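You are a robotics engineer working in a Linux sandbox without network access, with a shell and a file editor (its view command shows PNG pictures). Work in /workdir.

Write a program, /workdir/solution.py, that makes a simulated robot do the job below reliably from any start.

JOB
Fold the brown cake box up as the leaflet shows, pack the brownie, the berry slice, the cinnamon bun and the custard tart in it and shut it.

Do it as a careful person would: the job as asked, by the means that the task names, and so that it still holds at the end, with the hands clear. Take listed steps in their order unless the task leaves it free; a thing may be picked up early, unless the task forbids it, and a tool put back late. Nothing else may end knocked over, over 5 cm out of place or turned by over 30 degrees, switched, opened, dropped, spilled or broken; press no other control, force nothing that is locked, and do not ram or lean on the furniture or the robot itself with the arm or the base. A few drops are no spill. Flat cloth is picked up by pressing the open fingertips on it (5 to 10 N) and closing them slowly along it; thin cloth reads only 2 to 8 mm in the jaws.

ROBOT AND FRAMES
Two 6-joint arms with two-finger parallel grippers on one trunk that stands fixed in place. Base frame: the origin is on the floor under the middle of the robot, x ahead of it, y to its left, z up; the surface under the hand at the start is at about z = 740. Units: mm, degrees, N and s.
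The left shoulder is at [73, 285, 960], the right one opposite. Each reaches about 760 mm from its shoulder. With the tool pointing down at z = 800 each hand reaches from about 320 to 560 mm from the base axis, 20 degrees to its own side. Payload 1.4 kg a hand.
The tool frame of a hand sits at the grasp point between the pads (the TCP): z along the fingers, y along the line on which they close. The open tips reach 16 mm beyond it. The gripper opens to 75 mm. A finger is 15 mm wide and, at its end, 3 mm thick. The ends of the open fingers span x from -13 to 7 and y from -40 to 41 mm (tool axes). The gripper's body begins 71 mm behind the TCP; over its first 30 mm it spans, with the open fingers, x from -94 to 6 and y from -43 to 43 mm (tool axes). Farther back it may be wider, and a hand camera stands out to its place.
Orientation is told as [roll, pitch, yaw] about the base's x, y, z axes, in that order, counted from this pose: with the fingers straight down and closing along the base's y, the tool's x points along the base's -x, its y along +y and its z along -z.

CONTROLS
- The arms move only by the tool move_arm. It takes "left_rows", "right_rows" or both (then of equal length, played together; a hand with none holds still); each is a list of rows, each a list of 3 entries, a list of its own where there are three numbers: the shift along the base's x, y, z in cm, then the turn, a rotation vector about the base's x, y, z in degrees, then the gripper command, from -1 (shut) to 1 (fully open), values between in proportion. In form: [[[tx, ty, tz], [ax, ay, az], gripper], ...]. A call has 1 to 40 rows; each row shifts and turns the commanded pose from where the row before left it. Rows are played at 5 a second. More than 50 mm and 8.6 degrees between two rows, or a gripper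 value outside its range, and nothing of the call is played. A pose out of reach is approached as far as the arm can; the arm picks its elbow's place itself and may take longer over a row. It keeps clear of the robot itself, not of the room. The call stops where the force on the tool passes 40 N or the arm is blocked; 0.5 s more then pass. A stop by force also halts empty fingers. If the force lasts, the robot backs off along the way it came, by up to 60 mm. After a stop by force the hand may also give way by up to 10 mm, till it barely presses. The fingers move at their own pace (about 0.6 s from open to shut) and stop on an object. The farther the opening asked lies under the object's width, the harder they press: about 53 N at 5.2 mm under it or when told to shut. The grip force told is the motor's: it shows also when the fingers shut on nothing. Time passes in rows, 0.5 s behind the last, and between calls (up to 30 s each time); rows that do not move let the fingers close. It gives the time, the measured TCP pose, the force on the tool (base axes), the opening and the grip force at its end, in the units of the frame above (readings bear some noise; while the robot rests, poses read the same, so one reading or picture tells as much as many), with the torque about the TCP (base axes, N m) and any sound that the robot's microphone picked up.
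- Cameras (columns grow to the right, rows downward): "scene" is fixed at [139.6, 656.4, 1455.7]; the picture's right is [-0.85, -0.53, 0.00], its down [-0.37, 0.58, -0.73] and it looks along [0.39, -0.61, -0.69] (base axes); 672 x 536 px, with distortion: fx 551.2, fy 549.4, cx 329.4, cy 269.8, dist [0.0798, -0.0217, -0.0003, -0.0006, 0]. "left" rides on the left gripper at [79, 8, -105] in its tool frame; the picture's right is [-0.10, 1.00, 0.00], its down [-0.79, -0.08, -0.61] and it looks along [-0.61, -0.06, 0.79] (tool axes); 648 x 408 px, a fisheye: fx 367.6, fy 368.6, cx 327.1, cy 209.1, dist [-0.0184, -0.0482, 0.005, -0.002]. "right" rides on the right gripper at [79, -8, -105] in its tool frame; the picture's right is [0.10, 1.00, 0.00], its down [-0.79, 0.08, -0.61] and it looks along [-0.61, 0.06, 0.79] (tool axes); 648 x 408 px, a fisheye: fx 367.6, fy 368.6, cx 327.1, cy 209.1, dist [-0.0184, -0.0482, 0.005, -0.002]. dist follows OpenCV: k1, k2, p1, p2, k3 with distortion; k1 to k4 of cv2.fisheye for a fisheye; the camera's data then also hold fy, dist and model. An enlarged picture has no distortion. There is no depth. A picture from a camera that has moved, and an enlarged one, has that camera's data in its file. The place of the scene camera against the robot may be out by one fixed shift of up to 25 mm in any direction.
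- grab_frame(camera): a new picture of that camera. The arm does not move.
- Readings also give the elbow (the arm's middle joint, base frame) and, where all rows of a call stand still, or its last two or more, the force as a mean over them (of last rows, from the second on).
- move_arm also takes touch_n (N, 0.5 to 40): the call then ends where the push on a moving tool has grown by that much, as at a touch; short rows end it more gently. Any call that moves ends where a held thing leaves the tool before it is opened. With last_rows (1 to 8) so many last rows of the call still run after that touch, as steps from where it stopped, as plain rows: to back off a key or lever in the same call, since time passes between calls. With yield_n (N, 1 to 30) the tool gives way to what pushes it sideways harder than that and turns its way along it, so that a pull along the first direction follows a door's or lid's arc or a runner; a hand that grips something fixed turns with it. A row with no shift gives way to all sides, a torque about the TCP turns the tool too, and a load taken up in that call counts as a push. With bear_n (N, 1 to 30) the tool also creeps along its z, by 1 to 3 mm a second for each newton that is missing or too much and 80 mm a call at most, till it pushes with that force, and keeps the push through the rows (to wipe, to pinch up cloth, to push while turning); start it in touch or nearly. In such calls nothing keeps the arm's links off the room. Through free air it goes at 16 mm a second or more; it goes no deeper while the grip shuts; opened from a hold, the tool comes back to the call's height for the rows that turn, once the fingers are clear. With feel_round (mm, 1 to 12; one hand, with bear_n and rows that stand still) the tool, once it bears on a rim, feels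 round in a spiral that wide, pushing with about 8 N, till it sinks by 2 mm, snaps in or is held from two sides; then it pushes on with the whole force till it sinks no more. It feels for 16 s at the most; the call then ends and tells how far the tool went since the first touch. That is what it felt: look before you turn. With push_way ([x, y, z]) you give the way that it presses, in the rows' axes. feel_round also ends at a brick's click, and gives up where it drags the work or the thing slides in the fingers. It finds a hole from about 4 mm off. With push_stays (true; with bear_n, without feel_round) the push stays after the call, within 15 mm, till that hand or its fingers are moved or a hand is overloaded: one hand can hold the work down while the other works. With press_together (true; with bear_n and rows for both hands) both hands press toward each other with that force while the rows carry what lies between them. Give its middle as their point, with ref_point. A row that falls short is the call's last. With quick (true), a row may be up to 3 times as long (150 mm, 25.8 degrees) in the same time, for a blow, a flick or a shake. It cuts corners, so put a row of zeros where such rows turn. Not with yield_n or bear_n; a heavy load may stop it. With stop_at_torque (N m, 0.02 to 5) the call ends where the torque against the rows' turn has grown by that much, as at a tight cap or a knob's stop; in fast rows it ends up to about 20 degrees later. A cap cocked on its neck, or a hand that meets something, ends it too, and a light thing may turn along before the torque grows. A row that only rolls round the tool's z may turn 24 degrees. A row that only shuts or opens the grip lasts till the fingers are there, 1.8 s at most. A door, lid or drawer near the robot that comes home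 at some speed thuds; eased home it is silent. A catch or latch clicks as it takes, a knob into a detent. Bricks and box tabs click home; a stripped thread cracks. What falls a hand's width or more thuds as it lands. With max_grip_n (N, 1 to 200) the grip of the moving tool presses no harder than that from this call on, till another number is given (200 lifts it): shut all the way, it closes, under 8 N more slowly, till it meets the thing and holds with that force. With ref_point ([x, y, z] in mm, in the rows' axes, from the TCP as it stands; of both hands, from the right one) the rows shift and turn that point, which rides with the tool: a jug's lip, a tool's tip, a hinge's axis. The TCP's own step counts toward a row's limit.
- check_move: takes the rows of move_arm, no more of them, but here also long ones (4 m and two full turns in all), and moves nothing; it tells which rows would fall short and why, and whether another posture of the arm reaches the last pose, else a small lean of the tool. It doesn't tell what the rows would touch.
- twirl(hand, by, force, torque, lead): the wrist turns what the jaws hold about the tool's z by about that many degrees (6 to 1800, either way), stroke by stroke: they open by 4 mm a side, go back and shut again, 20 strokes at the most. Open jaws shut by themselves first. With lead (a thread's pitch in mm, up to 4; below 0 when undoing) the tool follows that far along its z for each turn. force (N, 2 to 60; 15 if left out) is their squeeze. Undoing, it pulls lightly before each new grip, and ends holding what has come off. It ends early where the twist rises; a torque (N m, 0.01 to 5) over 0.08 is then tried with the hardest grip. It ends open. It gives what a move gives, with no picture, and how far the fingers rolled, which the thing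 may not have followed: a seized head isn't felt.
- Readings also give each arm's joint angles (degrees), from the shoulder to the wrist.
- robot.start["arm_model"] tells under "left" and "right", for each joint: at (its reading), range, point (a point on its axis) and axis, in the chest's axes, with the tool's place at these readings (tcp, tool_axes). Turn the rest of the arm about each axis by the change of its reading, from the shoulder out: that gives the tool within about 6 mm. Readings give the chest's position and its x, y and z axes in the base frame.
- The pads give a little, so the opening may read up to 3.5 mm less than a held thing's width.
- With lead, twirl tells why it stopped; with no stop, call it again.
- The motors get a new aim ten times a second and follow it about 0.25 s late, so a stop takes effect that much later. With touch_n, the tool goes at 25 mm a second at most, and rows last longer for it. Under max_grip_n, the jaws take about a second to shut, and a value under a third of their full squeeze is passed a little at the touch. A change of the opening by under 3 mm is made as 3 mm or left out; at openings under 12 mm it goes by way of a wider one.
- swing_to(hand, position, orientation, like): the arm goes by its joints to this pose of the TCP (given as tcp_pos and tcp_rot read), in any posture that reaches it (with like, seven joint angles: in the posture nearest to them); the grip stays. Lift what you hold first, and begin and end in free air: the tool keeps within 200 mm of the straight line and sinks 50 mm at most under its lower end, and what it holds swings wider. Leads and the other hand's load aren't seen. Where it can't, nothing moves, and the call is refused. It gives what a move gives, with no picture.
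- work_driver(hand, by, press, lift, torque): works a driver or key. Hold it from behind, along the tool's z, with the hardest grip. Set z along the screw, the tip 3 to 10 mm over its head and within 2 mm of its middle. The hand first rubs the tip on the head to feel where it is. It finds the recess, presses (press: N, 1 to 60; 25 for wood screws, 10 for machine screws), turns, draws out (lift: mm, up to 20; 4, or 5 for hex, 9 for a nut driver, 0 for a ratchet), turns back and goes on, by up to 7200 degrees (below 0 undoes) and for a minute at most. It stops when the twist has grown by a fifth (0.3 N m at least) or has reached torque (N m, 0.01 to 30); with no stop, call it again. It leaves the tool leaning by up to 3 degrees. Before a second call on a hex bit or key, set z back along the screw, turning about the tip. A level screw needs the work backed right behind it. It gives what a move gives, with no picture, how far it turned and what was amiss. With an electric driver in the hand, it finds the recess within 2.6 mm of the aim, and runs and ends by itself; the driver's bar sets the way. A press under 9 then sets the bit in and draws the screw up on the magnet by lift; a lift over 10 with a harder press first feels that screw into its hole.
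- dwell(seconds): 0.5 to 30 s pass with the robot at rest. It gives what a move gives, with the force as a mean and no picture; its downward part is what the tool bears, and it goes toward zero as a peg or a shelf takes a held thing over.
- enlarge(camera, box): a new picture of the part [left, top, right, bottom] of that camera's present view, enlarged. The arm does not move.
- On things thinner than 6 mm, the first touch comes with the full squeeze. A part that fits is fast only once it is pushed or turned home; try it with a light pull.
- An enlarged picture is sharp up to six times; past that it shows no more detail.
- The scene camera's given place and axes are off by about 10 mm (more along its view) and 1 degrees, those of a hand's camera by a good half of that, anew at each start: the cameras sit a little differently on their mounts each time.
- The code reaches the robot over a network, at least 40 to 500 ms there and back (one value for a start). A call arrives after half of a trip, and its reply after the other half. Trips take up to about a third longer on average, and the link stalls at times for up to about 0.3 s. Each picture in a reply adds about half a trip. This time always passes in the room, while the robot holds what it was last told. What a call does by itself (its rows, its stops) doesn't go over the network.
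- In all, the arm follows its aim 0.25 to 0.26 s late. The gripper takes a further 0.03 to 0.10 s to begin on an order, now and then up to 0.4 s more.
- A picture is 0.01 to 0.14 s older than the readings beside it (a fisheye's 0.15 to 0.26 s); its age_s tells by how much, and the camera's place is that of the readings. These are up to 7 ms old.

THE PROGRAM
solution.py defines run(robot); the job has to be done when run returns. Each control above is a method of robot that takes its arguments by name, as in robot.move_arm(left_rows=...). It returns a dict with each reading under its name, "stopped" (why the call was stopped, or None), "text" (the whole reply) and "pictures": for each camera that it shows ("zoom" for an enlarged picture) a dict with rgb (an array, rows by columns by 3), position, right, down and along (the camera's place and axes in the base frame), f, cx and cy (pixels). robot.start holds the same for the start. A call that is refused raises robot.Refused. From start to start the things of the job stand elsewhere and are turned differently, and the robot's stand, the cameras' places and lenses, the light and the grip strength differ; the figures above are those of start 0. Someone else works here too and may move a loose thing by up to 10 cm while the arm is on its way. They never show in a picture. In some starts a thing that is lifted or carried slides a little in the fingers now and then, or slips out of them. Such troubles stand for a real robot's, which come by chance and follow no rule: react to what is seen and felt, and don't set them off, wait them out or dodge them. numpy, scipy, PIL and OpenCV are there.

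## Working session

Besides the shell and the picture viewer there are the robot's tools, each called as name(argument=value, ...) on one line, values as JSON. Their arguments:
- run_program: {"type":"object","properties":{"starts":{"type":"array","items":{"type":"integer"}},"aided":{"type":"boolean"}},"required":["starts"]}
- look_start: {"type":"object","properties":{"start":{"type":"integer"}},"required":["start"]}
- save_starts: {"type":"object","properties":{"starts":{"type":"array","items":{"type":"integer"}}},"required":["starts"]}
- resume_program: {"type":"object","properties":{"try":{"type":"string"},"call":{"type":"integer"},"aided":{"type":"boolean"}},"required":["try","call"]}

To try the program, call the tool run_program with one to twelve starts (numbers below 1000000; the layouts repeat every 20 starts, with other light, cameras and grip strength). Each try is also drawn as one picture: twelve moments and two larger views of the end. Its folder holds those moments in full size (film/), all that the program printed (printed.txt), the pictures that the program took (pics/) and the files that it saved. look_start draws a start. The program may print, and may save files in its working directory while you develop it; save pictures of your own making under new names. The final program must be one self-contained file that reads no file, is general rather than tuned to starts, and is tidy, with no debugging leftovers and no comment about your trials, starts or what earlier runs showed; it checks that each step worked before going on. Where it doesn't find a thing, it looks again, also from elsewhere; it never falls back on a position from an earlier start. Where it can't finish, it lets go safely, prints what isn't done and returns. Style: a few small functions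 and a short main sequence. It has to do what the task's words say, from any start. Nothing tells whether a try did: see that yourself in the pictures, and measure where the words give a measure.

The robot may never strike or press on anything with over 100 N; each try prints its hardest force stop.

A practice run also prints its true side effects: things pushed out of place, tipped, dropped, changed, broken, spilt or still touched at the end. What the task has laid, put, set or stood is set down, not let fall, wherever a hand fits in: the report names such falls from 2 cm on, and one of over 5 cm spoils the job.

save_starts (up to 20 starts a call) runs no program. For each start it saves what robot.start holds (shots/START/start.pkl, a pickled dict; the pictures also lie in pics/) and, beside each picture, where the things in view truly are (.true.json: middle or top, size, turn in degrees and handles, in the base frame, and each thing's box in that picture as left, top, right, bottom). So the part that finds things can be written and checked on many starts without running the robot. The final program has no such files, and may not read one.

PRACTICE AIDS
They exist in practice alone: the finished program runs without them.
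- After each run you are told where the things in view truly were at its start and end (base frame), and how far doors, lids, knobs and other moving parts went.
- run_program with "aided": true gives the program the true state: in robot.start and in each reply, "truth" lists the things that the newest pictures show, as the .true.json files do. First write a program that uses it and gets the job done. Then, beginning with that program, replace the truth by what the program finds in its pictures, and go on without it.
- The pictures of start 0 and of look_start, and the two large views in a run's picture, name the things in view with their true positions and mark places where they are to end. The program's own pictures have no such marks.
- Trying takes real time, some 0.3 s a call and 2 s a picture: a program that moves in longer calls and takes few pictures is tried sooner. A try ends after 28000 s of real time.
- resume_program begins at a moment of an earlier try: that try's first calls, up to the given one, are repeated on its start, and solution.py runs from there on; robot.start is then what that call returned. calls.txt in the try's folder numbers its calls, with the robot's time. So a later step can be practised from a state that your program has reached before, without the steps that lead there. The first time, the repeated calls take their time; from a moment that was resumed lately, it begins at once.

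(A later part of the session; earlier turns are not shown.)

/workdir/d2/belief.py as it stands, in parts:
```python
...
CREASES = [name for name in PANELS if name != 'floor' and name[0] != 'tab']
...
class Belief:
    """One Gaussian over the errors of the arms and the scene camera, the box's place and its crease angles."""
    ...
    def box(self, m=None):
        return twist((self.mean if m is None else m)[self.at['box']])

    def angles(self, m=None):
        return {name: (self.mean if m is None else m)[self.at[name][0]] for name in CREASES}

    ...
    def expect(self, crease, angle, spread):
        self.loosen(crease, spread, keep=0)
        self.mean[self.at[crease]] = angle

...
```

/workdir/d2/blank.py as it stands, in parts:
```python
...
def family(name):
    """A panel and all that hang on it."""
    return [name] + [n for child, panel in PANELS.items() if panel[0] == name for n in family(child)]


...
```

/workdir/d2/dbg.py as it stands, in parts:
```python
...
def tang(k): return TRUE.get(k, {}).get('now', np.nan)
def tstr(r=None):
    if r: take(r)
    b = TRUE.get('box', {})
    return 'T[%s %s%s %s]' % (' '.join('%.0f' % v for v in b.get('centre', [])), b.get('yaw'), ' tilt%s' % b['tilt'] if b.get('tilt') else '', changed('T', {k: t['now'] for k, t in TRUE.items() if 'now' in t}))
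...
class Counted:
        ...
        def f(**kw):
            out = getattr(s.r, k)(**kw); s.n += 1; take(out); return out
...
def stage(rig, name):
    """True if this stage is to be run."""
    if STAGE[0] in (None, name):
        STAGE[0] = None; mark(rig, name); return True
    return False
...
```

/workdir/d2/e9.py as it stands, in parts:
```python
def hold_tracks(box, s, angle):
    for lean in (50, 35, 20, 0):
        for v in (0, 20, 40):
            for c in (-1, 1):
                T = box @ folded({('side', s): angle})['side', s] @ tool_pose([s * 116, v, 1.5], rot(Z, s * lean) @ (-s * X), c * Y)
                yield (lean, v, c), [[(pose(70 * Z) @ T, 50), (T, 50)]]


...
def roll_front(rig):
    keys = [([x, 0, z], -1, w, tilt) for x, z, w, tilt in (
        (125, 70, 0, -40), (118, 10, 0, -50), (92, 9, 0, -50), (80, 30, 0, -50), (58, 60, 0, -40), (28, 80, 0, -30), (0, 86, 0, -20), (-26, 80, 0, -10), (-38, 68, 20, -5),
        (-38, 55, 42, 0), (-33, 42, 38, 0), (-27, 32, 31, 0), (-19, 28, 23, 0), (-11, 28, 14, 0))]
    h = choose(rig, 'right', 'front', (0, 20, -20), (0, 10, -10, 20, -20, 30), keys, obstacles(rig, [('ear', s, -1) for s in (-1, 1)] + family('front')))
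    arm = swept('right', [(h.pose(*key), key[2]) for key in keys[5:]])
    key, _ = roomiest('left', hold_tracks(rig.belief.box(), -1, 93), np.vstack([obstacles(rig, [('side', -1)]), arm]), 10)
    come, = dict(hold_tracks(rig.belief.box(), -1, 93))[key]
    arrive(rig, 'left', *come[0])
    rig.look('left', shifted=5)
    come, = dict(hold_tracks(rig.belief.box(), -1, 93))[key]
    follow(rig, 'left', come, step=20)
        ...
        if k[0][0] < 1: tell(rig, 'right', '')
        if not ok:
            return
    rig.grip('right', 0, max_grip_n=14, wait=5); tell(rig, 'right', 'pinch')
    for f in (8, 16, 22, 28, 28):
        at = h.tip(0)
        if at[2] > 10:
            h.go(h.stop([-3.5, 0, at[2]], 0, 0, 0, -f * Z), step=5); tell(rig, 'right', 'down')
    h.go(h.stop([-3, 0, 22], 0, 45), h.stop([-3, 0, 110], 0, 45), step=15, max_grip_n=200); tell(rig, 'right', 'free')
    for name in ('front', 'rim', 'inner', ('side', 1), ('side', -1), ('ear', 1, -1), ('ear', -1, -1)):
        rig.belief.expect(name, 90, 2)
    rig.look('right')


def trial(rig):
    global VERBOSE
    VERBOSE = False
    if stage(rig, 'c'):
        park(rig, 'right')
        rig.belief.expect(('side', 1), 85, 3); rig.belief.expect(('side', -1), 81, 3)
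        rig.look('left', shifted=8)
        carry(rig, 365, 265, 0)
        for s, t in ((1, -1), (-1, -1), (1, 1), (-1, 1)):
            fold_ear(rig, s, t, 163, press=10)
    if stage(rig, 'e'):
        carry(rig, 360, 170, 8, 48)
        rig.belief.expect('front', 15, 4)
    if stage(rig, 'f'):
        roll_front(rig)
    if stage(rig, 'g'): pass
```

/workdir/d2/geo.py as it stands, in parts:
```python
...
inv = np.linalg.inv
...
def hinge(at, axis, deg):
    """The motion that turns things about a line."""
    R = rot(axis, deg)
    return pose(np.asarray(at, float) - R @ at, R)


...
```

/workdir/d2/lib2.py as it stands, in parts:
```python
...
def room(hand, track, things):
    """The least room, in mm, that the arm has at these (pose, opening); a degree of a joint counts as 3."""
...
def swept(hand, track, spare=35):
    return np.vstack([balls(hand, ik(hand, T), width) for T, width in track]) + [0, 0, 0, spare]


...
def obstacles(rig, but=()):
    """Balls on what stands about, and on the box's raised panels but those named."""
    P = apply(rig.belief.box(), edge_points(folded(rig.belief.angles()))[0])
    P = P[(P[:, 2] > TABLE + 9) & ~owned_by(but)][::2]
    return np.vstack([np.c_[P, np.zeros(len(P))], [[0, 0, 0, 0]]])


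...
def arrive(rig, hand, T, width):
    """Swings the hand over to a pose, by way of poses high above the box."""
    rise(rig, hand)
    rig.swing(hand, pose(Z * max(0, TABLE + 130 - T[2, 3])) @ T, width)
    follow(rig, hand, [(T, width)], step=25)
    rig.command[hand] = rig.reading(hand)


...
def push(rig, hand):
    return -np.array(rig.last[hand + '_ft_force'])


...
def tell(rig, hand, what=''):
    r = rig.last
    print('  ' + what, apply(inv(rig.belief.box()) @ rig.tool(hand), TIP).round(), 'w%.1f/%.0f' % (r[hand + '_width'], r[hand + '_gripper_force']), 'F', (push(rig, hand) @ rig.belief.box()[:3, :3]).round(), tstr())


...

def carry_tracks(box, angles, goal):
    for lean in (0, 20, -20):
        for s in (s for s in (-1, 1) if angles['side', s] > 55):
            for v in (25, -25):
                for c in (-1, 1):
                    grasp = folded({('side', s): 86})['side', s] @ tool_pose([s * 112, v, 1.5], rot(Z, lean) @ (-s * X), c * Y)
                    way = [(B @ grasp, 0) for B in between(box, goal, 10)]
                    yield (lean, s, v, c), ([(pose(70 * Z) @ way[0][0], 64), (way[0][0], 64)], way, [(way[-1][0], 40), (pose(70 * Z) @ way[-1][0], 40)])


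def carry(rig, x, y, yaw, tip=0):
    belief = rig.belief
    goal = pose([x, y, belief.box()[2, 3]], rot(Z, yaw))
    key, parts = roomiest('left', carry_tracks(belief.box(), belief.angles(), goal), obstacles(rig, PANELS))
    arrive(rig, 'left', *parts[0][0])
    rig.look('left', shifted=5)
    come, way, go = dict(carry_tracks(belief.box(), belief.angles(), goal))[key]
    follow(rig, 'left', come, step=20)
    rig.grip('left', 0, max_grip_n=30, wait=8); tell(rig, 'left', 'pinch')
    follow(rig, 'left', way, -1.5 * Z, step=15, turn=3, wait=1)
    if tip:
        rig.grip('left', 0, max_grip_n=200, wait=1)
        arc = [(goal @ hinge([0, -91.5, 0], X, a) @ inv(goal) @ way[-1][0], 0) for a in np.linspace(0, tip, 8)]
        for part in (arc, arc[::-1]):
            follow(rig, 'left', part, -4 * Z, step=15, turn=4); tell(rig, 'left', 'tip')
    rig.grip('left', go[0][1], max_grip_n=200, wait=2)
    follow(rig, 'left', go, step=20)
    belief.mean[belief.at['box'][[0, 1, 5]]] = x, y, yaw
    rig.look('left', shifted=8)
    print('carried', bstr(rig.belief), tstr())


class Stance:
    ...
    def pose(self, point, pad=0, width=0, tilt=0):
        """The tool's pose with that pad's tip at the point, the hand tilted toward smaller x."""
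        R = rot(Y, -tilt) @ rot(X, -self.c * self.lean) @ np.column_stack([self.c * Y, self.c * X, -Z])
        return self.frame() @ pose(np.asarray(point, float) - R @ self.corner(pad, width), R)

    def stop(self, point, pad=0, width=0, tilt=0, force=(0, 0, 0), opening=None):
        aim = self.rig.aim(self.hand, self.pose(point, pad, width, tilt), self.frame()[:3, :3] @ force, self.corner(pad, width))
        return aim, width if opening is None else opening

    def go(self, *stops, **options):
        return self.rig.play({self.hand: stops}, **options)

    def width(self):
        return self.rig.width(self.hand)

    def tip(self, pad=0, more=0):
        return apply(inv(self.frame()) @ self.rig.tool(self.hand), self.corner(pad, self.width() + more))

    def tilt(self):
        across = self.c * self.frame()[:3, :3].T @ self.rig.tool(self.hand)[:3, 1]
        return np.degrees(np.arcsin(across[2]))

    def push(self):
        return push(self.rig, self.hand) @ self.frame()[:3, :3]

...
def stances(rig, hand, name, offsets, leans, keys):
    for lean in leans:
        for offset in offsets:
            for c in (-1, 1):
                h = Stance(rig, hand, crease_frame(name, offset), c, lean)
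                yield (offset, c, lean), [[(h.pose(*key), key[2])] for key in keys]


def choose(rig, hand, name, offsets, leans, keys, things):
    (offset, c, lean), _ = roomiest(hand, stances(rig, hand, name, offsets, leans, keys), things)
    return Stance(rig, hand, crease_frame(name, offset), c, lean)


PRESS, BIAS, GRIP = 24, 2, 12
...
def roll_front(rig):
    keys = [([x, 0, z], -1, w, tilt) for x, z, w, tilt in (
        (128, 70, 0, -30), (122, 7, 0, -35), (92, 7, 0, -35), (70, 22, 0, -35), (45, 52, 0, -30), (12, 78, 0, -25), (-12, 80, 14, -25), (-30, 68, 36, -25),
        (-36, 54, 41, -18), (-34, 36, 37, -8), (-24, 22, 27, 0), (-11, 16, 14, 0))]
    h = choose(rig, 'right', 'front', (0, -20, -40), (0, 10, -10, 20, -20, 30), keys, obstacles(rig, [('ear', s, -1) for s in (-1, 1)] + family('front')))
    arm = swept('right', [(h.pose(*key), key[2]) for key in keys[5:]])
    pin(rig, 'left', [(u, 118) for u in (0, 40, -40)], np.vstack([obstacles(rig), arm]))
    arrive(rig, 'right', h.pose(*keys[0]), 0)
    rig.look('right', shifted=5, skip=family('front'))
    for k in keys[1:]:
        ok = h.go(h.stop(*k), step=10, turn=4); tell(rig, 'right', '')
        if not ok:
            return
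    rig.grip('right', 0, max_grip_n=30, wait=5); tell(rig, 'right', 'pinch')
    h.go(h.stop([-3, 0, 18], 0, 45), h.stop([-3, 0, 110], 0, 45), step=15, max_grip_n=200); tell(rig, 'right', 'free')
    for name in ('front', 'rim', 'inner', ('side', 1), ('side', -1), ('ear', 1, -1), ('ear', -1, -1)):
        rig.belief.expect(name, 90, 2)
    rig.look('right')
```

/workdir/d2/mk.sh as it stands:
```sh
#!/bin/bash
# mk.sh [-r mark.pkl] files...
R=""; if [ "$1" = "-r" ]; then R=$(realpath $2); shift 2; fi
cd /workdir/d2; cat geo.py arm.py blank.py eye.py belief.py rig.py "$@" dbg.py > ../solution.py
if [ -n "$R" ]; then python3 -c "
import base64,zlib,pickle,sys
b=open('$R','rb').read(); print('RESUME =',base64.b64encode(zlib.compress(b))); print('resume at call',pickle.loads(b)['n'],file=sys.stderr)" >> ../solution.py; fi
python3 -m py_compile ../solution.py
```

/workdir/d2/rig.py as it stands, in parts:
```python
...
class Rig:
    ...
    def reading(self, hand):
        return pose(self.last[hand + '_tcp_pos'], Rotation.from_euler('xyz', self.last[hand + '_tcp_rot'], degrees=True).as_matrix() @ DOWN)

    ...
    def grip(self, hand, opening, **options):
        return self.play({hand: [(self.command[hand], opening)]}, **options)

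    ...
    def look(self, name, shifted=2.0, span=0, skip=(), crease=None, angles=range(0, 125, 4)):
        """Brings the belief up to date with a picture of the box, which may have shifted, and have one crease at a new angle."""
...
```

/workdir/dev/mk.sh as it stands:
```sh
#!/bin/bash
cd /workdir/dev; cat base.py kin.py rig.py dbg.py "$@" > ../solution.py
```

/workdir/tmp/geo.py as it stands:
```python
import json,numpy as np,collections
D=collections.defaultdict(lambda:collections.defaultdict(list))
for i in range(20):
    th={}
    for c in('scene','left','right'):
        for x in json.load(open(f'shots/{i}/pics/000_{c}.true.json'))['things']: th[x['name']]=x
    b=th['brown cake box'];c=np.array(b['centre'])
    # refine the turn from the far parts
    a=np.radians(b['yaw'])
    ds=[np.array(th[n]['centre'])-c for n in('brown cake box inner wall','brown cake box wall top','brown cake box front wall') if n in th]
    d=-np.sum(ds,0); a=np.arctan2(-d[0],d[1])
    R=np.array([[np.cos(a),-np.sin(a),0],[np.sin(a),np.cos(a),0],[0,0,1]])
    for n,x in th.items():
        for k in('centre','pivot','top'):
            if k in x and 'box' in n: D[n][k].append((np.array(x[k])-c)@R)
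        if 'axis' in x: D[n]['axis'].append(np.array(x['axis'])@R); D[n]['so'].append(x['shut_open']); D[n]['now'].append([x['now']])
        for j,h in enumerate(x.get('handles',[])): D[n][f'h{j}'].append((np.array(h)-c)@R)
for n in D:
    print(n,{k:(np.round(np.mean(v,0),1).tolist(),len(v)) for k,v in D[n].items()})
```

```bash
cd /workdir
cat > d2/lib3.py <<'EOF'


def reach_of(name):
    return {'side': 51.2, 'wing': 43.2, 'rim': 54.6, 'tuck': 42.7}[name if isinstance(name, str) else name[0]]


def lean_on(h, x, tilt, force):
    """Brings the inner fingertip down on the card until it presses with that force."""
    h.go(h.stop([x, 0, 16], -1, 75, tilt), h.stop([x, 0, 6], -1, 75, tilt), step=15, max_grip_n=200)
    for _ in range(8):
        pressed = -h.push()[2]
        if pressed > force - 6:
            break
        h.go(h.stop([x, 0, h.tip(-1)[2]], -1, 75, tilt, -min(force, pressed + 12) * Z), step=8)


def bite(h, name, angle, most):
    """One fingertip holds the card down inside a crease; the other pad takes the flap's edge, and the hand tilts."""
    reach, flat = reach_of(name), angle < 7
    inside = min((71 if flat else 68) - reach * np.cos(np.radians(angle)), reach + 4)
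    lean_on(h, -inside, -4.5 if flat else 1, PRESS)
    at = h.tip(-1)
    s = 'd%.0f(%.0f) F%.0f,%.0f t%.1f z%.1f ' % (inside, -at[0], *h.push()[::2], h.tilt(), at[2])
    if flat:
        h.go(*[h.stop(at, -1, max(75 - 2 * i, 69), -4.5 + 0.6 * i, -PRESS * Z, 0) for i in range(1, 11)], max_grip_n=GRIP)
    else:
        h.go(h.stop(at, -1, 69, 2, -PRESS * Z, 0), max_grip_n=GRIP, wait=4)
    s += 'w%.0f/%.0f a%.0f |' % (h.width(), h.rig.last[h.hand + '_gripper_force'], tang(name))
    for tilts in ((4, 8, 13, 18), (24, 30), (most,), (most,)):
        if h.width() > 1.2:
            at, level = h.tip(-1, 6), tilts[-1]
            h.go(*[h.stop(at, -1, h.width() + 6, tilt, (-BIAS, 0, -PRESS), 0) for tilt in tilts], step=30)
            s += ' %.0f(%.0f,%.0f;%.0f,%.0f)' % (tang(name), h.tip(-1)[0], h.width(), *h.push()[::2])
    held, at = h.width(), h.tip(-1, 6)
    widths = [held, *np.arange(held, 75, 8), 75, 75]
    h.go(*[h.stop(at, -1, w + 6, level, -4 * Z, lag) for w, lag in zip(widths[1:], widths)], h.stop(at + 10 * Z, -1, 81, min(level, 15), opening=75), step=20, max_grip_n=200)
    print(s, 'rest %.0f' % tang(name), tstr())
    return held


def fold_flap(rig, name, offsets, goal, most=36):
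    reach = reach_of(name)
    keys = [([reach - 80, 0, 95], -1, 75, 0), ([reach - 71, 0, 3], -1, 75, -4), ([reach - 71, 0, 3], -1, 55, most), ([-reach, 0, 3], -1, 10, most)]
    h = choose(rig, 'left', name, offsets, (10, 20, 0, -10), keys, obstacles(rig, family(name)))
    arrive(rig, 'left', h.pose(*keys[0]), 75)
    rig.look(h.hand, shifted=5, skip=family(name))
    for _ in range(7):
        if tang(name) > goal:
            return
        bite(h, name, np.nan_to_num(tang(name)), most)
        h.go(h.stop(*keys[0]), step=25)
        rig.command[h.hand] = rig.reading(h.hand)
        for n in family(name):
            if n in CREASES: rig.belief.expect(n, np.nan_to_num(tang(n)), 3)
        rig.look(h.hand, shifted=8)
EOF
python3 - <<'EOF'
s=open('d2/e9.py').read()
i=s.index('def trial')
open('d2/front.py','w').write(s[:i])
open('d2/e10.py','w').write('''

def trial(rig):
    global VERBOSE
    VERBOSE = False
    if stage(rig, 'e'):
        carry(rig, 360, 215, -12)
        fold_flap(rig, 'rim', (0,), 80)
    if stage(rig, 'f'): pass
''')
EOF
d2/mk.sh -r runs/041_start30/mark_e.pkl lib2.py lib3.py front.py e10.py
```

```text
resume at call 265
```

resume_program(try="runs/041_start30", call=265, aided=true)

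```text
start 30: the program ran to its end; ended at 591 s after 93 calls; force stops 0; side effects: none; picture: runs/044_start30/film.png
truly, at the start (base frame, mm): brown cake box middle [368.0, 164.0, 741.0], turned 2.0 degrees; brownie middle [612.0, -214.0, 759.0], turned -116.0 degrees; brown cake box inside top [368.0, 166.0, 743.0], turned 2.0 degrees; berry slice middle [570.0, -293.0, 759.0], turned -122.0 degrees; cinnamon bun middle [529.0, -170.0, 761.0], turned -99.0 degrees; custard tart middle [488.0, -248.0, 759.0], turned -119.0 degrees; brown cake box front wall middle [372.0, 47.0, 741.0], turned to -0.0 degrees (shut 90.0, open 0.0); brown cake box left front ear middle [260.0, 43.0, 741.0], turned to -0.0 degrees (shut 90.0, open 0.0); brown cake box wall top middle [373.0, 18.0, 741.0], turned to -0.0 degrees (shut 90.0, open 0.0); brown cake box left side middle [256.0, 160.0, 741.0], turned to 0.0 degrees (shut 90.0, open 0.0); brown cake box inner wall middle [374.0, -10.0, 741.0], turned to -0.0 degrees (shut 90.0, open 0.0); brown cake box right front ear middle [484.0, 51.0, 741.0], turned to -0.0 degrees (shut 90.0, open 0.0); brown cake box right side middle [480.0, 168.0, 741.0], turned to 0.0 degrees (shut 90.0, open 0.0); brown cake box back wall middle [364.0, 282.0, 741.0], turned to -0.0 degrees (shut 90.0, open 0.0); brown cake box left back ear middle [252.0, 277.0, 741.0], turned to 0.0 degrees (shut 90.0, open 0.0); brown cake box right back ear middle [476.0, 285.0, 741.0], turned to 0.0 degrees (shut 90.0, open 0.0)
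truly, at the end (base frame, mm): brown cake box middle [372.0, 256.0, 742.0], turned -13.0 degrees; brownie middle [612.0, -214.0, 759.0], turned -116.0 degrees; brown cake box inside top [373.0, 257.0, 743.0], turned -13.0 degrees; berry slice middle [570.0, -293.0, 759.0], turned -122.0 degrees; cinnamon bun middle [529.0, -170.0, 761.0], turned -99.0 degrees; custard tart middle [488.0, -248.0, 759.0], turned -119.0 degrees; brown cake box inner wall middle [336.0, 103.0, 766.0], turned to 63.2 degrees (shut 90.0, open 0.0); brown cake box wall top middle [338.0, 114.0, 742.0], turned to 8.2 degrees (shut 90.0, open 0.0); brown cake box front wall middle [345.0, 142.0, 742.0], turned to -0.0 degrees (shut 90.0, open 0.0); brown cake box right front ear middle [408.0, 152.0, 769.0], turned to 80.7 degrees (shut 90.0, open 0.0); brown cake box left front ear middle [291.0, 182.0, 771.0], turned to 84.8 degrees (shut 90.0, open 0.0); brown cake box right side middle [458.0, 235.0, 767.0], turned to 85.9 degrees (shut 90.0, open 0.0); brown cake box left side middle [284.0, 277.0, 767.0], turned to 80.9 degrees (shut 90.0, open 0.0); brown cake box left back ear middle [333.0, 360.0, 771.0], turned to 83.0 degrees (shut 90.0, open 0.0); brown cake box right back ear middle [454.0, 335.0, 769.0], turned to 74.6 degrees (shut 90.0, open 0.0); brown cake box back wall middle [400.0, 370.0, 742.0], turned to 0.0 degrees (shut 90.0, open 0.0)
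truly, parts that move: brown cake box front wall turns from 90 (shut) to 0 (open) degrees: -0 at the start, -0.6 to 0.6 on the way, -0 at the end; brown cake box left front ear turns from 90 (shut) to 0 (open) degrees: -0 at the start, -0.6 to 162 on the way, 84.8 at the end; brown cake box wall top turns from 90 (shut) to 0 (open) degrees: -0 at the start, -0 to 23.3 on the way, 8.2 at the end; brown cake box left side turns from 90 (shut) to 0 (open) degrees: 0 at the start, 0 to 89.1 on the way, 80.9 at the end; brown cake box inner wall turns from 90 (shut) to 0 (open) degrees: -0 at the start, -0 to 113.3 on the way, 63.2 at the end; brown cake box right front ear turns from 90 (shut) to 0 (open) degrees: -0 at the start, -7 to 153.7 on the way, 80.7 at the end; brown cake box right side turns from 90 (shut) to 0 (open) degrees: 0 at the start, 0 to 87.5 on the way, 85.9 at the end; brown cake box back wall turns from 90 (shut) to 0 (open) degrees: -0 at the start, -0.5 to 0.3 on the way, 0 at the end
== mark e call 265 447s T[401 256 742 6.0 ear-+=84 side-=82 ear++=75 side+=86 ear--=84 ear+-=81]
  plan left room 69 (0, -1, 25, -1)
  pinch [-87.  24.  26.] w2.3/29 F [-1.  0. -1.] T[404 256 741 6.0 side-=86]
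carried B[367 219 738.5 -10.5 side-=80 ear--=84 ear-+=86 side+=87 ear+-=82 ear++=78] T[371 219 742 -11.0 side-=82]
  plan left room 6 (0, -1, 20)
d16(16) F4,-24 t-4.2 z4.8 w64/11 a3 | 12(-12,62;-1,-27) 18(-3,51;-5,-15) 17(-2,50;-0,-23) 16(-2,50;1,-27) rest 4 T[376 220 742 -12.0 rim=4 inner=6]
d17(15) F5,-22 t-4.0 z3.8 w58/9 a6 | 14(-7,56;-2,-24) 17(-2,48;-5,-18) 12(1,45;-5,-18) 8(2,45;0,-22) rest 4 T[376 220 742 -12.0 inner=17]
d17(14) F6,-22 t-3.7 z3.0 w58/8 a5 | 11(-8,54;-1,-24) 14(-3,46;-4,-13) 11(-1,44;-1,-22) 7(1,43;-2,-20) rest 4 T[375 223 742 -12.0 inner=26]
d17(14) F5,-22 t-3.7 z2.8 w43/3 a10 | 11(6,2;1,-19) 19(3,2;1,-23) 23(2,2;1,-24) 23(3,2;1,-23) rest 7 T[378 219 742 -14.0 rim=7 inner=57]
d14(17) F-0,-18 t0.2 z0.9 w42/2 a8 | 15(-10,17;-0,-13) 14(-8,2;-2,-15) 17(-11,2;-4,-20) 18(-12,3;-5,-21) rest 8 T[375 234 742 -14.0 inner=60]
d14(16) F-1,-19 t0.8 z1.0 w53/0 a8 | 13(-13,28;2,-20) 13(-10,7;-1,-12) 13(-10,2;-5,-14) 13(-10,2;-4,-17) rest 8 T[377 245 742 -14.0 inner=63]
d14(17) F-3,-21 t0.8 z1.6 w39/2 a8 | 13(-7,12;-1,-12) 18(-5,2;-6,-14) 22(-7,2;-3,-18) 22(-7,2;-4,-18) rest 8 T[372 256 742 -13.0 ]
== mark f call 358 590s T[372 256 742 -13.0 ]
```

```bash
cd /workdir
python3 - <<'EOF'
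s=open('d2/front.py').read()
i=s.index("    arrive(rig, 'right', h.pose(*keys[0]), 0)")
j=s.index("    h.go(h.stop([-3, 0, 22], 0, 45)")
s=s[:i]+'''    for key in (([30, 0, 130], 0, 0, 0), ([100, 0, 110], 0, 0, -20), keys[0]):
        arrive(rig, 'right', h.pose(*key), 0)
        rig.look('right', shifted=3)
    h.go(*[h.stop(*k) for k in keys[1:5]], h.stop(*keys[5], (-3, 0, 0)), h.stop(*keys[6], (-4, 0, 0)), step=10, turn=4); tell(rig, 'right', 'up')
    h.go(h.stop([-18, 0, 82], -1, 0, -10, (-6, 0, -4)), h.stop([-30, 0, 70], -1, 22, -5, (-5, 0, -6)), h.stop([-34, 0, 58], -1, 22, 0, (-4, 0, -8)), step=8, turn=4); tell(rig, 'right', 'over')
    for f, tilt in ((14, -5), (22, -10), (24, -10)):
        h.go(h.stop([-12, 0, h.tip(1)[2] - 1], 1, 22, tilt, (-4, 0, -f)), step=8, turn=4); tell(rig, 'right', 'rim')
    z = h.tip(1)[2]
    h.go(h.stop([-34, 0, z - 2], -1, 22, 8, (-3, 0, -8)), h.stop([-33, 0, z - 3], -1, 39, 12, (-3, 0, -8)), h.stop([-33, 0, z - 3], -1, 39, 12, (-3, 0, -8)), step=8, turn=4); tell(rig, 'right', 'open')
    for x, z, w in ((-30, 40, 34), (-24, 29, 27), (-17, 21, 20), (-10, 15, 12)):
        h.go(h.stop([x, 0, z], -1, w, 0, (0, 0, -6)), step=8, turn=4); tell(rig, 'right', 'in')
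    rig.grip('right', 0, max_grip_n=20, wait=5); tell(rig, 'right', 'pinch')
    h.go(h.stop([-3.5, 0, h.tip()[2]], 0, 0, 0, -22 * Z), step=5); tell(rig, 'right', 'down')
'''+s[j:]
open('d2/front.py','w').write(s)
open('d2/e10.py','w').write('''

def trial(rig):
    global VERBOSE
    VERBOSE = False
    if stage(rig, 'f'):
        roll_front(rig)
    if stage(rig, 'g'): pass
''')
EOF
d2/mk.sh -r runs/041_start30/mark_f.pkl lib2.py lib3.py front.py e10.py
```

```text
resume at call 277
```

resume_program(try="runs/041_start30", call=277, aided=true)

```text
start 30: the program ran to its end; ended at 518 s after 30 calls; force stops 0; side effects: cake box left side is still touched; picture: runs/045_start30/film.png
truly, at the start (base frame, mm): brown cake box middle [368.0, 164.0, 741.0], turned 2.0 degrees; brownie middle [612.0, -214.0, 759.0], turned -116.0 degrees; brown cake box inside top [368.0, 166.0, 743.0], turned 2.0 degrees; berry slice middle [570.0, -293.0, 759.0], turned -122.0 degrees; cinnamon bun middle [529.0, -170.0, 761.0], turned -99.0 degrees; custard tart middle [488.0, -248.0, 759.0], turned -119.0 degrees; brown cake box front wall middle [372.0, 47.0, 741.0], turned to -0.0 degrees (shut 90.0, open 0.0); brown cake box left front ear middle [260.0, 43.0, 741.0], turned to -0.0 degrees (shut 90.0, open 0.0); brown cake box wall top middle [373.0, 18.0, 741.0], turned to -0.0 degrees (shut 90.0, open 0.0); brown cake box left side middle [256.0, 160.0, 741.0], turned to 0.0 degrees (shut 90.0, open 0.0); brown cake box inner wall middle [374.0, -10.0, 741.0], turned to -0.0 degrees (shut 90.0, open 0.0); brown cake box right front ear middle [484.0, 51.0, 741.0], turned to -0.0 degrees (shut 90.0, open 0.0); brown cake box right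 side middle [480.0, 168.0, 741.0], turned to 0.0 degrees (shut 90.0, open 0.0); brown cake box back wall middle [364.0, 282.0, 741.0], turned to -0.0 degrees (shut 90.0, open 0.0); brown cake box left back ear middle [252.0, 277.0, 741.0], turned to 0.0 degrees (shut 90.0, open 0.0); brown cake box right back ear middle [476.0, 285.0, 741.0], turned to 0.0 degrees (shut 90.0, open 0.0)
truly, at the end (base frame, mm): brown cake box middle [375.0, 169.0, 741.0], turned 6.0 degrees; brownie middle [612.0, -214.0, 759.0], turned -116.0 degrees; brown cake box inside top [375.0, 171.0, 743.0], turned 6.0 degrees; berry slice middle [570.0, -293.0, 759.0], turned -122.0 degrees; cinnamon bun middle [529.0, -170.0, 761.0], turned -99.0 degrees; custard tart middle [488.0, -248.0, 759.0], turned -119.0 degrees; brown cake box left side middle [289.0, 160.0, 767.0], turned to 91.2 degrees (shut 90.0, open 0.0); brown cake box inner wall middle [387.0, 59.0, 811.0], turned to 4.3 degrees (shut 90.0, open 0.0); brown cake box left back ear middle [308.0, 253.0, 766.0], turned to 84.3 degrees (shut 90.0, open 0.0); brown cake box wall top middle [388.0, 48.0, 785.0], turned to 58.5 degrees (shut 90.0, open 0.0); brown cake box left front ear middle [328.0, 74.0, 766.0], turned to 88.3 degrees (shut 90.0, open 0.0); brown cake box front wall middle [386.0, 62.0, 762.0], turned to 51.8 degrees (shut 90.0, open 0.0); brown cake box back wall middle [362.0, 286.0, 741.0], turned to 0.0 degrees (shut 90.0, open 0.0); brown cake box right front ear middle [443.0, 85.0, 769.0], turned to 84.2 degrees (shut 90.0, open 0.0); brown cake box right back ear middle [425.0, 271.0, 769.0], turned to 74.7 degrees (shut 90.0, open 0.0); brown cake box right side middle [463.0, 179.0, 767.0], turned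 to 86.0 degrees (shut 90.0, open 0.0)
truly, parts that move: brown cake box front wall turns from 90 (shut) to 0 (open) degrees: -0 at the start, -0 to 90.7 on the way, 51.8 at the end; brown cake box left front ear turns from 90 (shut) to 0 (open) degrees: -0 at the start, -0 to 91.9 on the way, 88.3 at the end; brown cake box wall top turns from 90 (shut) to 0 (open) degrees: -0 at the start, -0 to 99.9 on the way, 58.5 at the end; brown cake box left side turns from 90 (shut) to 0 (open) degrees: 0 at the start, 0 to 91.2 on the way, 91.2 at the end; brown cake box inner wall turns from 90 (shut) to 0 (open) degrees: -0 at the start, -0 to 16.3 on the way, 4.3 at the end; brown cake box right front ear turns from 90 (shut) to 0 (open) degrees: -0 at the start, -0 to 98.1 on the way, 84.2 at the end; brown cake box right side turns from 90 (shut) to 0 (open) degrees: 0 at the start, 0 to 91.1 on the way, 86 at the end; brown cake box back wall turns from 90 (shut) to 0 (open) degrees: -0 at the start, -0.1 to -0 on the way, 0 at the end
== mark f call 277 474s T[369 170 742 7.0 side-=82 ear-+=84 ear--=84 ear++=75 front=18 side+=85 ear+-=81]
  plan right room 35 (-20, -1, 10)
  plan left room 17 (50, 20, 1)
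  hold [-82.  21.  28.] w2.1/55 F [ -0.  -0. -12.] T[375 169 741 6.0 side-=91 front=13]
  up [-15. -86.  88.] w0.0/42 F [2. 2. 0.] T[375 169 741 6.0 ear--=89 front=85 side+=82 ear+-=89 rim=7 inner=6]
  over [-15. -60.  56.] w21.9/0 F [ 2.  3. -4.] T[375 169 741 6.0 ear--=92 front=91 side+=86 ear+-=98 rim=70 inner=13]
  rim [-15. -60.  53.] w21.9/0 F [ -1.  -1. -14.] T[375 169 741 6.0 side+=88 rim=82 inner=6]
  rim [-16. -61.  49.] w21.6/0 F [ -0.   1. -22.] T[375 169 741 6.0 side+=91 ear+-=95 rim=99]
  rim [-18. -63.  46.] w21.6/0 F [  1.   3. -26.] T[375 169 741 6.0 ]
  open [-13. -54.  45.] w38.9/0 F [ -1.  -5. -16.] T[375 169 741 6.0 ear+-=92]
  in [-13. -60.  48.] w33.4/0 F [ -0.  -5. -19.] T[375 169 741 6.0 ear--=90]
  in [-15. -64.  44.] w26.9/0 F [  1.  -4. -29.] T[375 169 741 6.0 ear+-=90]
  in [-17. -68.  38.] w19.3/0 F [  2.  -2. -33.] T[375 169 741 6.0 inner=8]
  in [-17. -71.  36.] w12.2/0 F [  3.   1. -37.] T[375 169 741 6.0 inner=11]
  pinch [-18. -75.  35.] w0.0/0 F [  1.   2. -37.] T[375 169 741 6.0 inner=16]
  down [-18. -76.  37.] w0.0/0 F [ -0.   0. -30.] T[375 169 741 6.0 ]
  free [-15. -86. 107.] w44.9/0 F [1. 0. 1.] T[375 169 741 6.0 front=52 side+=86 ear+-=84 rim=58 inner=4]
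== mark g call 307 518s T[375 169 741 6.0 ]
```

```bash
cd /workdir; python3 - <<'EOF'
s=open('d2/front.py').read()
i=s.index("    h.go(h.stop([-18, 0, 82]")
j=s.index("    rig.grip('right', 0, max_grip_n=20")
s=s[:i]+'''    h.go(h.stop([-18, 0, 82], -1, 0, -10, (-6, 0, -4)), h.stop([-32, 0, 70], -1, 20, -5, (-3, 0, -6)), h.stop([-39, 0, 58], -1, 20, 0, (0, 0, -8)), step=8, turn=4); tell(rig, 'right', 'over')
    for f, tilt in ((14, -6), (22, -10)):
        h.go(h.stop([-19, 0, h.tip(1)[2] - 1], 1, 20, tilt, (0, 0, -f)), step=8, turn=4); tell(rig, 'right', 'rim')
    x, _, z = h.tip(-1)
    h.go(h.stop([x, 0, z - 4], -1, 20, 16, (0, 0, -6)), h.stop([x, 0, z - 6], -1, 36, 16, (0, 0, -6)), h.stop([x, 0, z - 7], -1, 14 - x, 14, (0, 0, -6)), step=8, turn=4); tell(rig, 'right', 'open')
    for x, z, w in ((-36, 38, 46), (-27, 29, 31), (-18, 21, 21), (-10, 15, 12)):
        h.go(h.stop([x, 0, z], -1, w, 0, (0, 0, -4)), step=8, turn=4); tell(rig, 'right', 'in')
'''+s[j:]
open('d2/front.py','w').write(s)
EOF
d2/mk.sh -r runs/041_start30/mark_f.pkl lib2.py lib3.py front.py e10.py
```

```text
resume at call 277
```

resume_program(try="runs/041_start30", call=277, aided=true)

```text
start 30: the program crashed; ended at 507 s after 21 calls; force stops 0; side effects: cake box inner is still touched; cake box left side is still touched; picture: runs/046_start30/film.png
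truly, at the start (base frame, mm): brown cake box middle [368.0, 164.0, 741.0], turned 2.0 degrees; brownie middle [612.0, -214.0, 759.0], turned -116.0 degrees; brown cake box inside top [368.0, 166.0, 743.0], turned 2.0 degrees; berry slice middle [570.0, -293.0, 759.0], turned -122.0 degrees; cinnamon bun middle [529.0, -170.0, 761.0], turned -99.0 degrees; custard tart middle [488.0, -248.0, 759.0], turned -119.0 degrees; brown cake box front wall middle [372.0, 47.0, 741.0], turned to -0.0 degrees (shut 90.0, open 0.0); brown cake box left front ear middle [260.0, 43.0, 741.0], turned to -0.0 degrees (shut 90.0, open 0.0); brown cake box wall top middle [373.0, 18.0, 741.0], turned to -0.0 degrees (shut 90.0, open 0.0); brown cake box left side middle [256.0, 160.0, 741.0], turned to 0.0 degrees (shut 90.0, open 0.0); brown cake box inner wall middle [374.0, -10.0, 741.0], turned to -0.0 degrees (shut 90.0, open 0.0); brown cake box right front ear middle [484.0, 51.0, 741.0], turned to -0.0 degrees (shut 90.0, open 0.0); brown cake box right side middle [480.0, 168.0, 741.0], turned to 0.0 degrees (shut 90.0, open 0.0); brown cake box back wall middle [364.0, 282.0, 741.0], turned to -0.0 degrees (shut 90.0, open 0.0); brown cake box left back ear middle [252.0, 277.0, 741.0], turned to 0.0 degrees (shut 90.0, open 0.0); brown cake box right back ear middle [476.0, 285.0, 741.0], turned to 0.0 degrees (shut 90.0, open 0.0)
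truly, at the end (base frame, mm): brown cake box middle [375.0, 169.0, 741.0], turned 6.0 degrees; brownie middle [612.0, -214.0, 759.0], turned -116.0 degrees; brown cake box inside top [375.0, 171.0, 743.0], turned 6.0 degrees; berry slice middle [570.0, -293.0, 759.0], turned -122.0 degrees; cinnamon bun middle [529.0, -170.0, 761.0], turned -99.0 degrees; custard tart middle [488.0, -248.0, 759.0], turned -119.0 degrees; brown cake box left side middle [289.0, 160.0, 767.0], turned to 91.2 degrees (shut 90.0, open 0.0); brown cake box wall top middle [384.0, 80.0, 792.0], turned to 98.2 degrees (shut 90.0, open 0.0); brown cake box inner wall middle [381.0, 107.0, 784.0], turned to 11.9 degrees (shut 90.0, open 0.0); brown cake box front wall middle [384.0, 77.0, 767.0], turned to 87.5 degrees (shut 90.0, open 0.0); brown cake box left front ear middle [328.0, 76.0, 766.0], turned to 89.5 degrees (shut 90.0, open 0.0); brown cake box left back ear middle [308.0, 254.0, 766.0], turned to 84.3 degrees (shut 90.0, open 0.0); brown cake box right front ear middle [441.0, 87.0, 767.0], turned to 89.6 degrees (shut 90.0, open 0.0); brown cake box back wall middle [362.0, 286.0, 741.0], turned to 0.0 degrees (shut 90.0, open 0.0); brown cake box right side middle [461.0, 178.0, 767.0], turned to 90.2 degrees (shut 90.0, open 0.0); brown cake box right back ear middle [423.0, 271.0, 767.0], turned to 74.7 degrees (shut 90.0, open 0.0)
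truly, parts that move: brown cake box front wall turns from 90 (shut) to 0 (open) degrees: -0 at the start, -0 to 90.1 on the way, 87.5 at the end; brown cake box left front ear turns from 90 (shut) to 0 (open) degrees: -0 at the start, -0 to 89.7 on the way, 89.5 at the end; brown cake box wall top turns from 90 (shut) to 0 (open) degrees: -0 at the start, -0 to 98.2 on the way, 98.2 at the end; brown cake box left side turns from 90 (shut) to 0 (open) degrees: 0 at the start, 0 to 91.2 on the way, 91.2 at the end; brown cake box inner wall turns from 90 (shut) to 0 (open) degrees: -0 at the start, -0 to 13.5 on the way, 11.9 at the end; brown cake box right front ear turns from 90 (shut) to 0 (open) degrees: -0 at the start, -0 to 97.4 on the way, 89.6 at the end; brown cake box right side turns from 90 (shut) to 0 (open) degrees: 0 at the start, 0 to 90.2 on the way, 90.2 at the end; brown cake box back wall turns from 90 (shut) to 0 (open) degrees: -0 at the start, -0.1 to 0.1 on the way, 0 at the end
== mark f call 277 474s T[369 170 742 7.0 side-=82 ear-+=84 ear--=84 ear++=75 front=18 side+=85 ear+-=81]
  plan right room 35 (-20, -1, 10)
  plan left room 17 (50, 20, 1)
  hold [-83.  22.  27.] w2.1/56 F [  1.  -2. -19.] T[375 170 741 6.0 side-=91 front=12]
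  up [-14. -85.  88.] w0.0/42 F [ 1.  2. -0.] T[375 169 741 6.0 ear--=90 front=86 side+=82 ear+-=89 rim=7 inner=6]
  over [-14. -60.  55.] w20.0/0 F [ 2.  1. -4.] T[375 169 741 6.0 front=90 side+=86 ear+-=97 rim=73 inner=14]
  rim [-13. -64.  50.] w19.8/0 F [ -2.  -1. -13.] T[375 169 741 6.0 front=86 side+=90 ear+-=90 rim=96 inner=8]
  rim [-16. -65.  46.] w19.6/0 F [ -0.  -0. -23.] T[375 169 741 6.0 rim=98 inner=12]
Traceback (most recent call last):
  File "solution.py", line 1117, in run
    try: trial(rig)
         ~~~~~^^^^^
  File "solution.py", line 1044, in trial
    roll_front(rig)
    ~~~~~~~~~~^^^^^
  File "solution.py", line 1027, in roll_front
    h.go(h.stop([x, 0, z - 4], -1, 20, 16, (0, 0, -6)), h.stop([x, 0, z - 6], -1, 36, 16, (0, 0, -6)), h.stop([x, 0, z - 7], -1, 14 - x, 14, (0, 0, -6)), step=8, turn=4); tell(rig, 'right', 'open')
         ~~~~~~^^^^^^^^^^^^^^^^^^^^^^^^^^^^^^^^^^^^^^^
  File "solution.py", line 823, in stop
    aim = self.rig.aim(self.hand, self.pose(point, pad, width, tilt), self.frame()[:3, :3] @ force, self.corner(pad, width))
  File "solution.py", line 529, in aim
    q = self.joints_for(hand, T)
  File "solution.py", line 521, in joints_for
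    raise Trouble(f'the {hand} hand cannot reach {T[:3, 3].round()}')
<run_path>.Trouble: the right hand cannot reach [349. 101. 799.]
```

```bash
cd /workdir; python3 - <<'EOF'
s=open('d2/front.py').read()
s=s.replace("(-38, 55, 42, 0), (-33","(-42, 42, 56, 16), (-33")
s=s.replace("for f, tilt in ((14, -6), (22, -10)):","for f, tilt in ((12, -6), (18, -8)):")
open('d2/front.py','w').write(s)
open('d2/e10.py','w').write('''

def trial(rig):
    global VERBOSE
    VERBOSE = False
    if stage(rig, 'e'):
        carry(rig, 360, 120, 10, 48)
        rig.belief.expect('front', 15, 4)
    if stage(rig, 'f'):
        roll_front(rig)
    if stage(rig, 'g'): pass
''')
EOF
d2/mk.sh -r runs/041_start30/mark_e.pkl lib2.py lib3.py front.py e10.py
```

```text
resume at call 265
```

resume_program(try="runs/041_start30", call=265, aided=true)

```text
start 30: the program crashed; ended at 477 s after 12 calls; force stops 0; side effects: none; picture: runs/047_start30/film.png
truly, at the start (base frame, mm): brown cake box middle [368.0, 164.0, 741.0], turned 2.0 degrees; brownie middle [612.0, -214.0, 759.0], turned -116.0 degrees; brown cake box inside top [368.0, 166.0, 743.0], turned 2.0 degrees; berry slice middle [570.0, -293.0, 759.0], turned -122.0 degrees; cinnamon bun middle [529.0, -170.0, 761.0], turned -99.0 degrees; custard tart middle [488.0, -248.0, 759.0], turned -119.0 degrees; brown cake box front wall middle [372.0, 47.0, 741.0], turned to -0.0 degrees (shut 90.0, open 0.0); brown cake box left front ear middle [260.0, 43.0, 741.0], turned to -0.0 degrees (shut 90.0, open 0.0); brown cake box wall top middle [373.0, 18.0, 741.0], turned to -0.0 degrees (shut 90.0, open 0.0); brown cake box left side middle [256.0, 160.0, 741.0], turned to 0.0 degrees (shut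 90.0, open 0.0); brown cake box inner wall middle [374.0, -10.0, 741.0], turned to -0.0 degrees (shut 90.0, open 0.0); brown cake box right front ear middle [484.0, 51.0, 741.0], turned to -0.0 degrees (shut 90.0, open 0.0); brown cake box right side middle [480.0, 168.0, 741.0], turned to 0.0 degrees (shut 90.0, open 0.0); brown cake box back wall middle [364.0, 282.0, 741.0], turned to -0.0 degrees (shut 90.0, open 0.0); brown cake box left back ear middle [252.0, 277.0, 741.0], turned to 0.0 degrees (shut 90.0, open 0.0); brown cake box right back ear middle [476.0, 285.0, 741.0], turned to 0.0 degrees (shut 90.0, open 0.0)
truly, at the end (base frame, mm): brown cake box middle [367.0, 130.0, 742.0], turned 9.0 degrees; brownie middle [612.0, -214.0, 759.0], turned -116.0 degrees; brown cake box inside top [367.0, 131.0, 743.0], turned 9.0 degrees; berry slice middle [570.0, -293.0, 759.0], turned -122.0 degrees; cinnamon bun middle [529.0, -170.0, 761.0], turned -99.0 degrees; custard tart middle [488.0, -248.0, 759.0], turned -119.0 degrees; brown cake box left side middle [278.0, 116.0, 767.0], turned to 81.5 degrees (shut 90.0, open 0.0); brown cake box left back ear middle [292.0, 210.0, 771.0], turned to 84.3 degrees (shut 90.0, open 0.0); brown cake box left front ear middle [321.0, 30.0, 771.0], turned to 83.8 degrees (shut 90.0, open 0.0); brown cake box back wall middle [349.0, 246.0, 741.0], turned to -0.0 degrees (shut 90.0, open 0.0); brown cake box right back ear middle [413.0, 234.0, 769.0], turned to 74.7 degrees (shut 90.0, open 0.0); brown cake box front wall middle [385.0, 15.0, 748.0], turned to 15.0 degrees (shut 90.0, open 0.0); brown cake box right side middle [455.0, 143.0, 767.0], turned to 85.7 degrees (shut 90.0, open 0.0); brown cake box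 right front ear middle [440.0, 47.0, 769.0], turned to 80.7 degrees (shut 90.0, open 0.0); brown cake box wall top middle [390.0, -13.0, 756.0], turned to 0.4 degrees (shut 90.0, open 0.0); brown cake box left lid wing middle [231.0, 344.0, 742.0], turned to 0.4 degrees (shut 90.0, open 0.0)
truly, parts that move: brown cake box front wall turns from 90 (shut) to 0 (open) degrees: -0 at the start, -0 to 37.1 on the way, 15 at the end; brown cake box left front ear turns from 90 (shut) to 0 (open) degrees: -0 at the start, -0 to 84.5 on the way, 83.8 at the end; brown cake box wall top turns from 90 (shut) to 0 (open) degrees: -0 at the start, -0 to 0.4 on the way, 0.4 at the end; brown cake box left side turns from 90 (shut) to 0 (open) degrees: 0 at the start, 0 to 86.9 on the way, 81.5 at the end; brown cake box inner wall turns from 90 (shut) to 0 (open) degrees: -0 at the start, -0 to -0 on the way, -0 at the end; brown cake box right front ear turns from 90 (shut) to 0 (open) degrees: -0 at the start, -0 to 81.4 on the way, 80.7 at the end; brown cake box right side turns from 90 (shut) to 0 (open) degrees: 0 at the start, 0 to 85.9 on the way, 85.7 at the end; brown cake box back wall turns from 90 (shut) to 0 (open) degrees: -0 at the start, -2.4 to -0 on the way, -0 at the end
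== mark e call 265 447s T[401 256 742 6.0 ear-+=84 side-=82 ear++=75 side+=86 ear--=84 ear+-=81]
  plan left room 59 (0, -1, 25, 1)
  pinch [-87.  24.  26.] w2.3/28 F [-0.  0. -1.] T[404 255 742 5.0 side-=86]
  ! 469 ['left hand out of reach: row 14 (row 14: joint 4 at its end (1 is at the shoulder); short by 7.0 mm and 3.0 degrees)']
  tip [-137. -160.   94.] w2.1/55 F [ 1. -3. -7.] T[373 93 797 9.0 tilt37 back=-2 front=37]
  tip [-139. -102.   23.] w2.1/55 F [  4.   3. -28.] T[367 130 741 9.0 back=0 front=15]
carried B[362 129 739.1 9.1 side-=80 ear--=84 ear-+=86 side+=87 ear+-=82 ear++=78] T[367 130 742 9.0 side-=82]
== mark f call 277 477s T[367 130 742 9.0 ]
  plan right room 34 (-20, -1, 20)
  plan left room -6 (50, 20, -1)
Traceback (most recent call last):
  File "solution.py", line 1120, in run
    try: trial(rig)
         ~~~~~^^^^^
  File "solution.py", line 1047, in trial
    roll_front(rig)
    ~~~~~~~~~~^^^^^
  File "solution.py", line 1010, in roll_front
    key, _ = roomiest('left', hold_tracks(rig.belief.box(), -1, 93), np.vstack([obstacles(rig, [('side', -1)]), arm]), 10)
             ~~~~~~~~^^^^^^^^^^^^^^^^^^^^^^^^^^^^^^^^^^^^^^^^^^^^^^^^^^^^^^^^^^^^^^^^^^^^^^^^^^^^^^^^^^^^^^^^^^^^^^^^^^^^^
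  File "solution.py", line 685, in roomiest
    raise Trouble('no room')
<run_path>.Trouble: no room
```

```bash
cd /workdir; python3 - <<'EOF'
s=open('d2/lib2.py').read()
s=s.replace("def carry_tracks(box, angles, goal):","def carry_tracks(box, angles, goal, tip=0):")
s=s.replace("""way, [(way[-1][0], 40), (pose(70 * Z) @ way[-1][0], 40)])""","""way, [(way[-1][0], 40), (pose(70 * Z) @ way[-1][0], 40)],
                                            [(goal @ hinge([0, -91.5, 0], X, a) @ grasp, 0) for a in np.linspace(0, tip, 8)])""")
s=s.replace("carry_tracks(belief.box(), belief.angles(), goal)","carry_tracks(belief.box(), belief.angles(), goal, tip)")
s=s.replace("come, way, go = dict(carry","come, way, go, arc = dict(carry")
s=s.replace("""        arc = [(goal @ hinge([0, -91.5, 0], X, a) @ inv(goal) @ way[-1][0], 0) for a in np.linspace(0, tip, 8)]
""","")
open('d2/lib2.py','w').write(s)
EOF
cat > tmp/p2.py <<'EOF'
import os; os.environ['MODS']='geo arm blank eye belief rig lib2 lib3 front'
exec(open('/workdir/d2/off.py').read())
import builtins
class R: pass
rig=R(); rig.belief=Belief()
for n in CREASES:
    if n[0] in('side','ear'): rig.belief.expect(n,85,1)
keys = [([x, 0, z], -1, w, tilt) for x, z, w, tilt in ((118, 10, 0, -50), (58, 60, 0, -40),(0, 86, 0, -20), (-38, 68, 20, -5),(-42, 42, 56, 16), (-11, 18, 14, 0))]
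def best(hand,opts,things):
    return max(((room(hand,[k for p in parts for k in p],things),key,parts) for key,parts in opts),key=lambda b:b[0])
for yaw in (-15,0,15,30):
  for x in (330,370,410):
    s=''
    for y in (80,120,160,200,240):
        rig.belief.mean[rig.belief.at['box'][[0,1,5]]]=x,y,yaw
        bb=(-999,)
        ob=obstacles(rig, [('ear', s_, -1) for s_ in (-1, 1)] + family('front'))
        for key,parts in stances(rig,'right','front',(0,25),(0,15,-15,30),keys):
            r=room('right',[p[0] for p in parts],ob)
            if r<10 or r<bb[0]: continue
            arm=swept('right',[p[0] for p in parts[2:]])
            for side in (-1,1):
                l=best('left',hold_tracks(rig.belief.box(),side,93),np.vstack([obstacles(rig,[('side',side)]),arm]))
                bb=max(bb,(min(r,l[0]),round(r),round(l[0]),key,side,l[1]))
        s+=' | %-44s'%str(bb[1:]).replace(' ','')
    print(yaw,x,s)
EOF
time python3 tmp/p2.py
```

```text
-15 330  | (16,20,(25,-1,0),-1,(50,20,1))               | ()                                           | ()                                           | ()                                           | ()                                          
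-15 370  | (21,10,(0,-1,0),-1,(50,20,1))                | (14,0,(0,-1,15),-1,(35,20,-1))               | ()                                           | ()                                           | ()                                          
-15 410  | (19,12,(25,-1,15),-1,(50,20,1))              | (28,3,(0,-1,30),1,(50,40,1))                 | ()                                           | ()                                           | ()                                          
0 330  | (26,20,(25,-1,0),-1,(50,20,1))               | (36,12,(25,-1,15),-1,(50,20,1))              | (23,0,(0,-1,30),1,(50,40,1))                 | ()                                           | ()                                          
0 370  | (36,12,(25,-1,15),-1,(50,20,1))              | (33,4,(0,-1,15),-1,(50,40,1))                | (28,-1,(0,-1,30),1,(50,40,1))                | ()                                           | ()                                          
0 410  | (16,12,(25,-1,15),-1,(50,20,1))              | (28,-2,(0,-1,30),1,(50,40,1))                | (10,-2,(0,-1,30),1,(50,40,1))                | ()                                           | ()                                          
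15 330  | (16,18,(25,-1,0),-1,(50,20,1))               | (36,12,(25,-1,15),-1,(50,20,1))              | (17,6,(0,-1,15),-1,(50,40,1))                | (28,-2,(0,-1,30),1,(50,40,1))                | ()                                          
15 370  | (36,12,(25,-1,15),-1,(50,20,1))              | (36,6,(0,-1,15),-1,(50,40,1))                | (28,-1,(0,-1,30),1,(50,40,1))                | (13,-2,(0,-1,30),1,(50,40,1))                | ()                                          
15 410  | (12,12,(25,-1,15),-1,(50,20,1))              | (17,1,(25,-1,30),-1,(50,40,1))               | (28,0,(0,-1,30),1,(50,40,1))                 | ()                                           | ()                                          
30 330  | (28,5,(0,-1,30),1,(50,40,1))                 | (28,4,(0,-1,30),1,(50,40,1))                 | (28,3,(0,-1,30),1,(50,40,1))                 | (28,2,(0,-1,30),1,(50,40,1))                 | ()                                          
30 370  | (26,12,(25,-1,15),-1,(50,20,1))              | (36,6,(0,-1,15),-1,(50,40,1))                | (17,6,(25,-1,30),-1,(50,40,1))               | (28,4,(0,-1,30),1,(50,40,1))                 | ()                                          
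30 410  | (17,6,(25,-1,30),-1,(50,40,1))               | (17,6,(25,-1,30),-1,(50,40,1))               | (17,6,(25,-1,30),-1,(50,40,1))               | ()                                           | ()                                          
real	0m7.341s
user	0m7.374s
sys	0m0.067s
```

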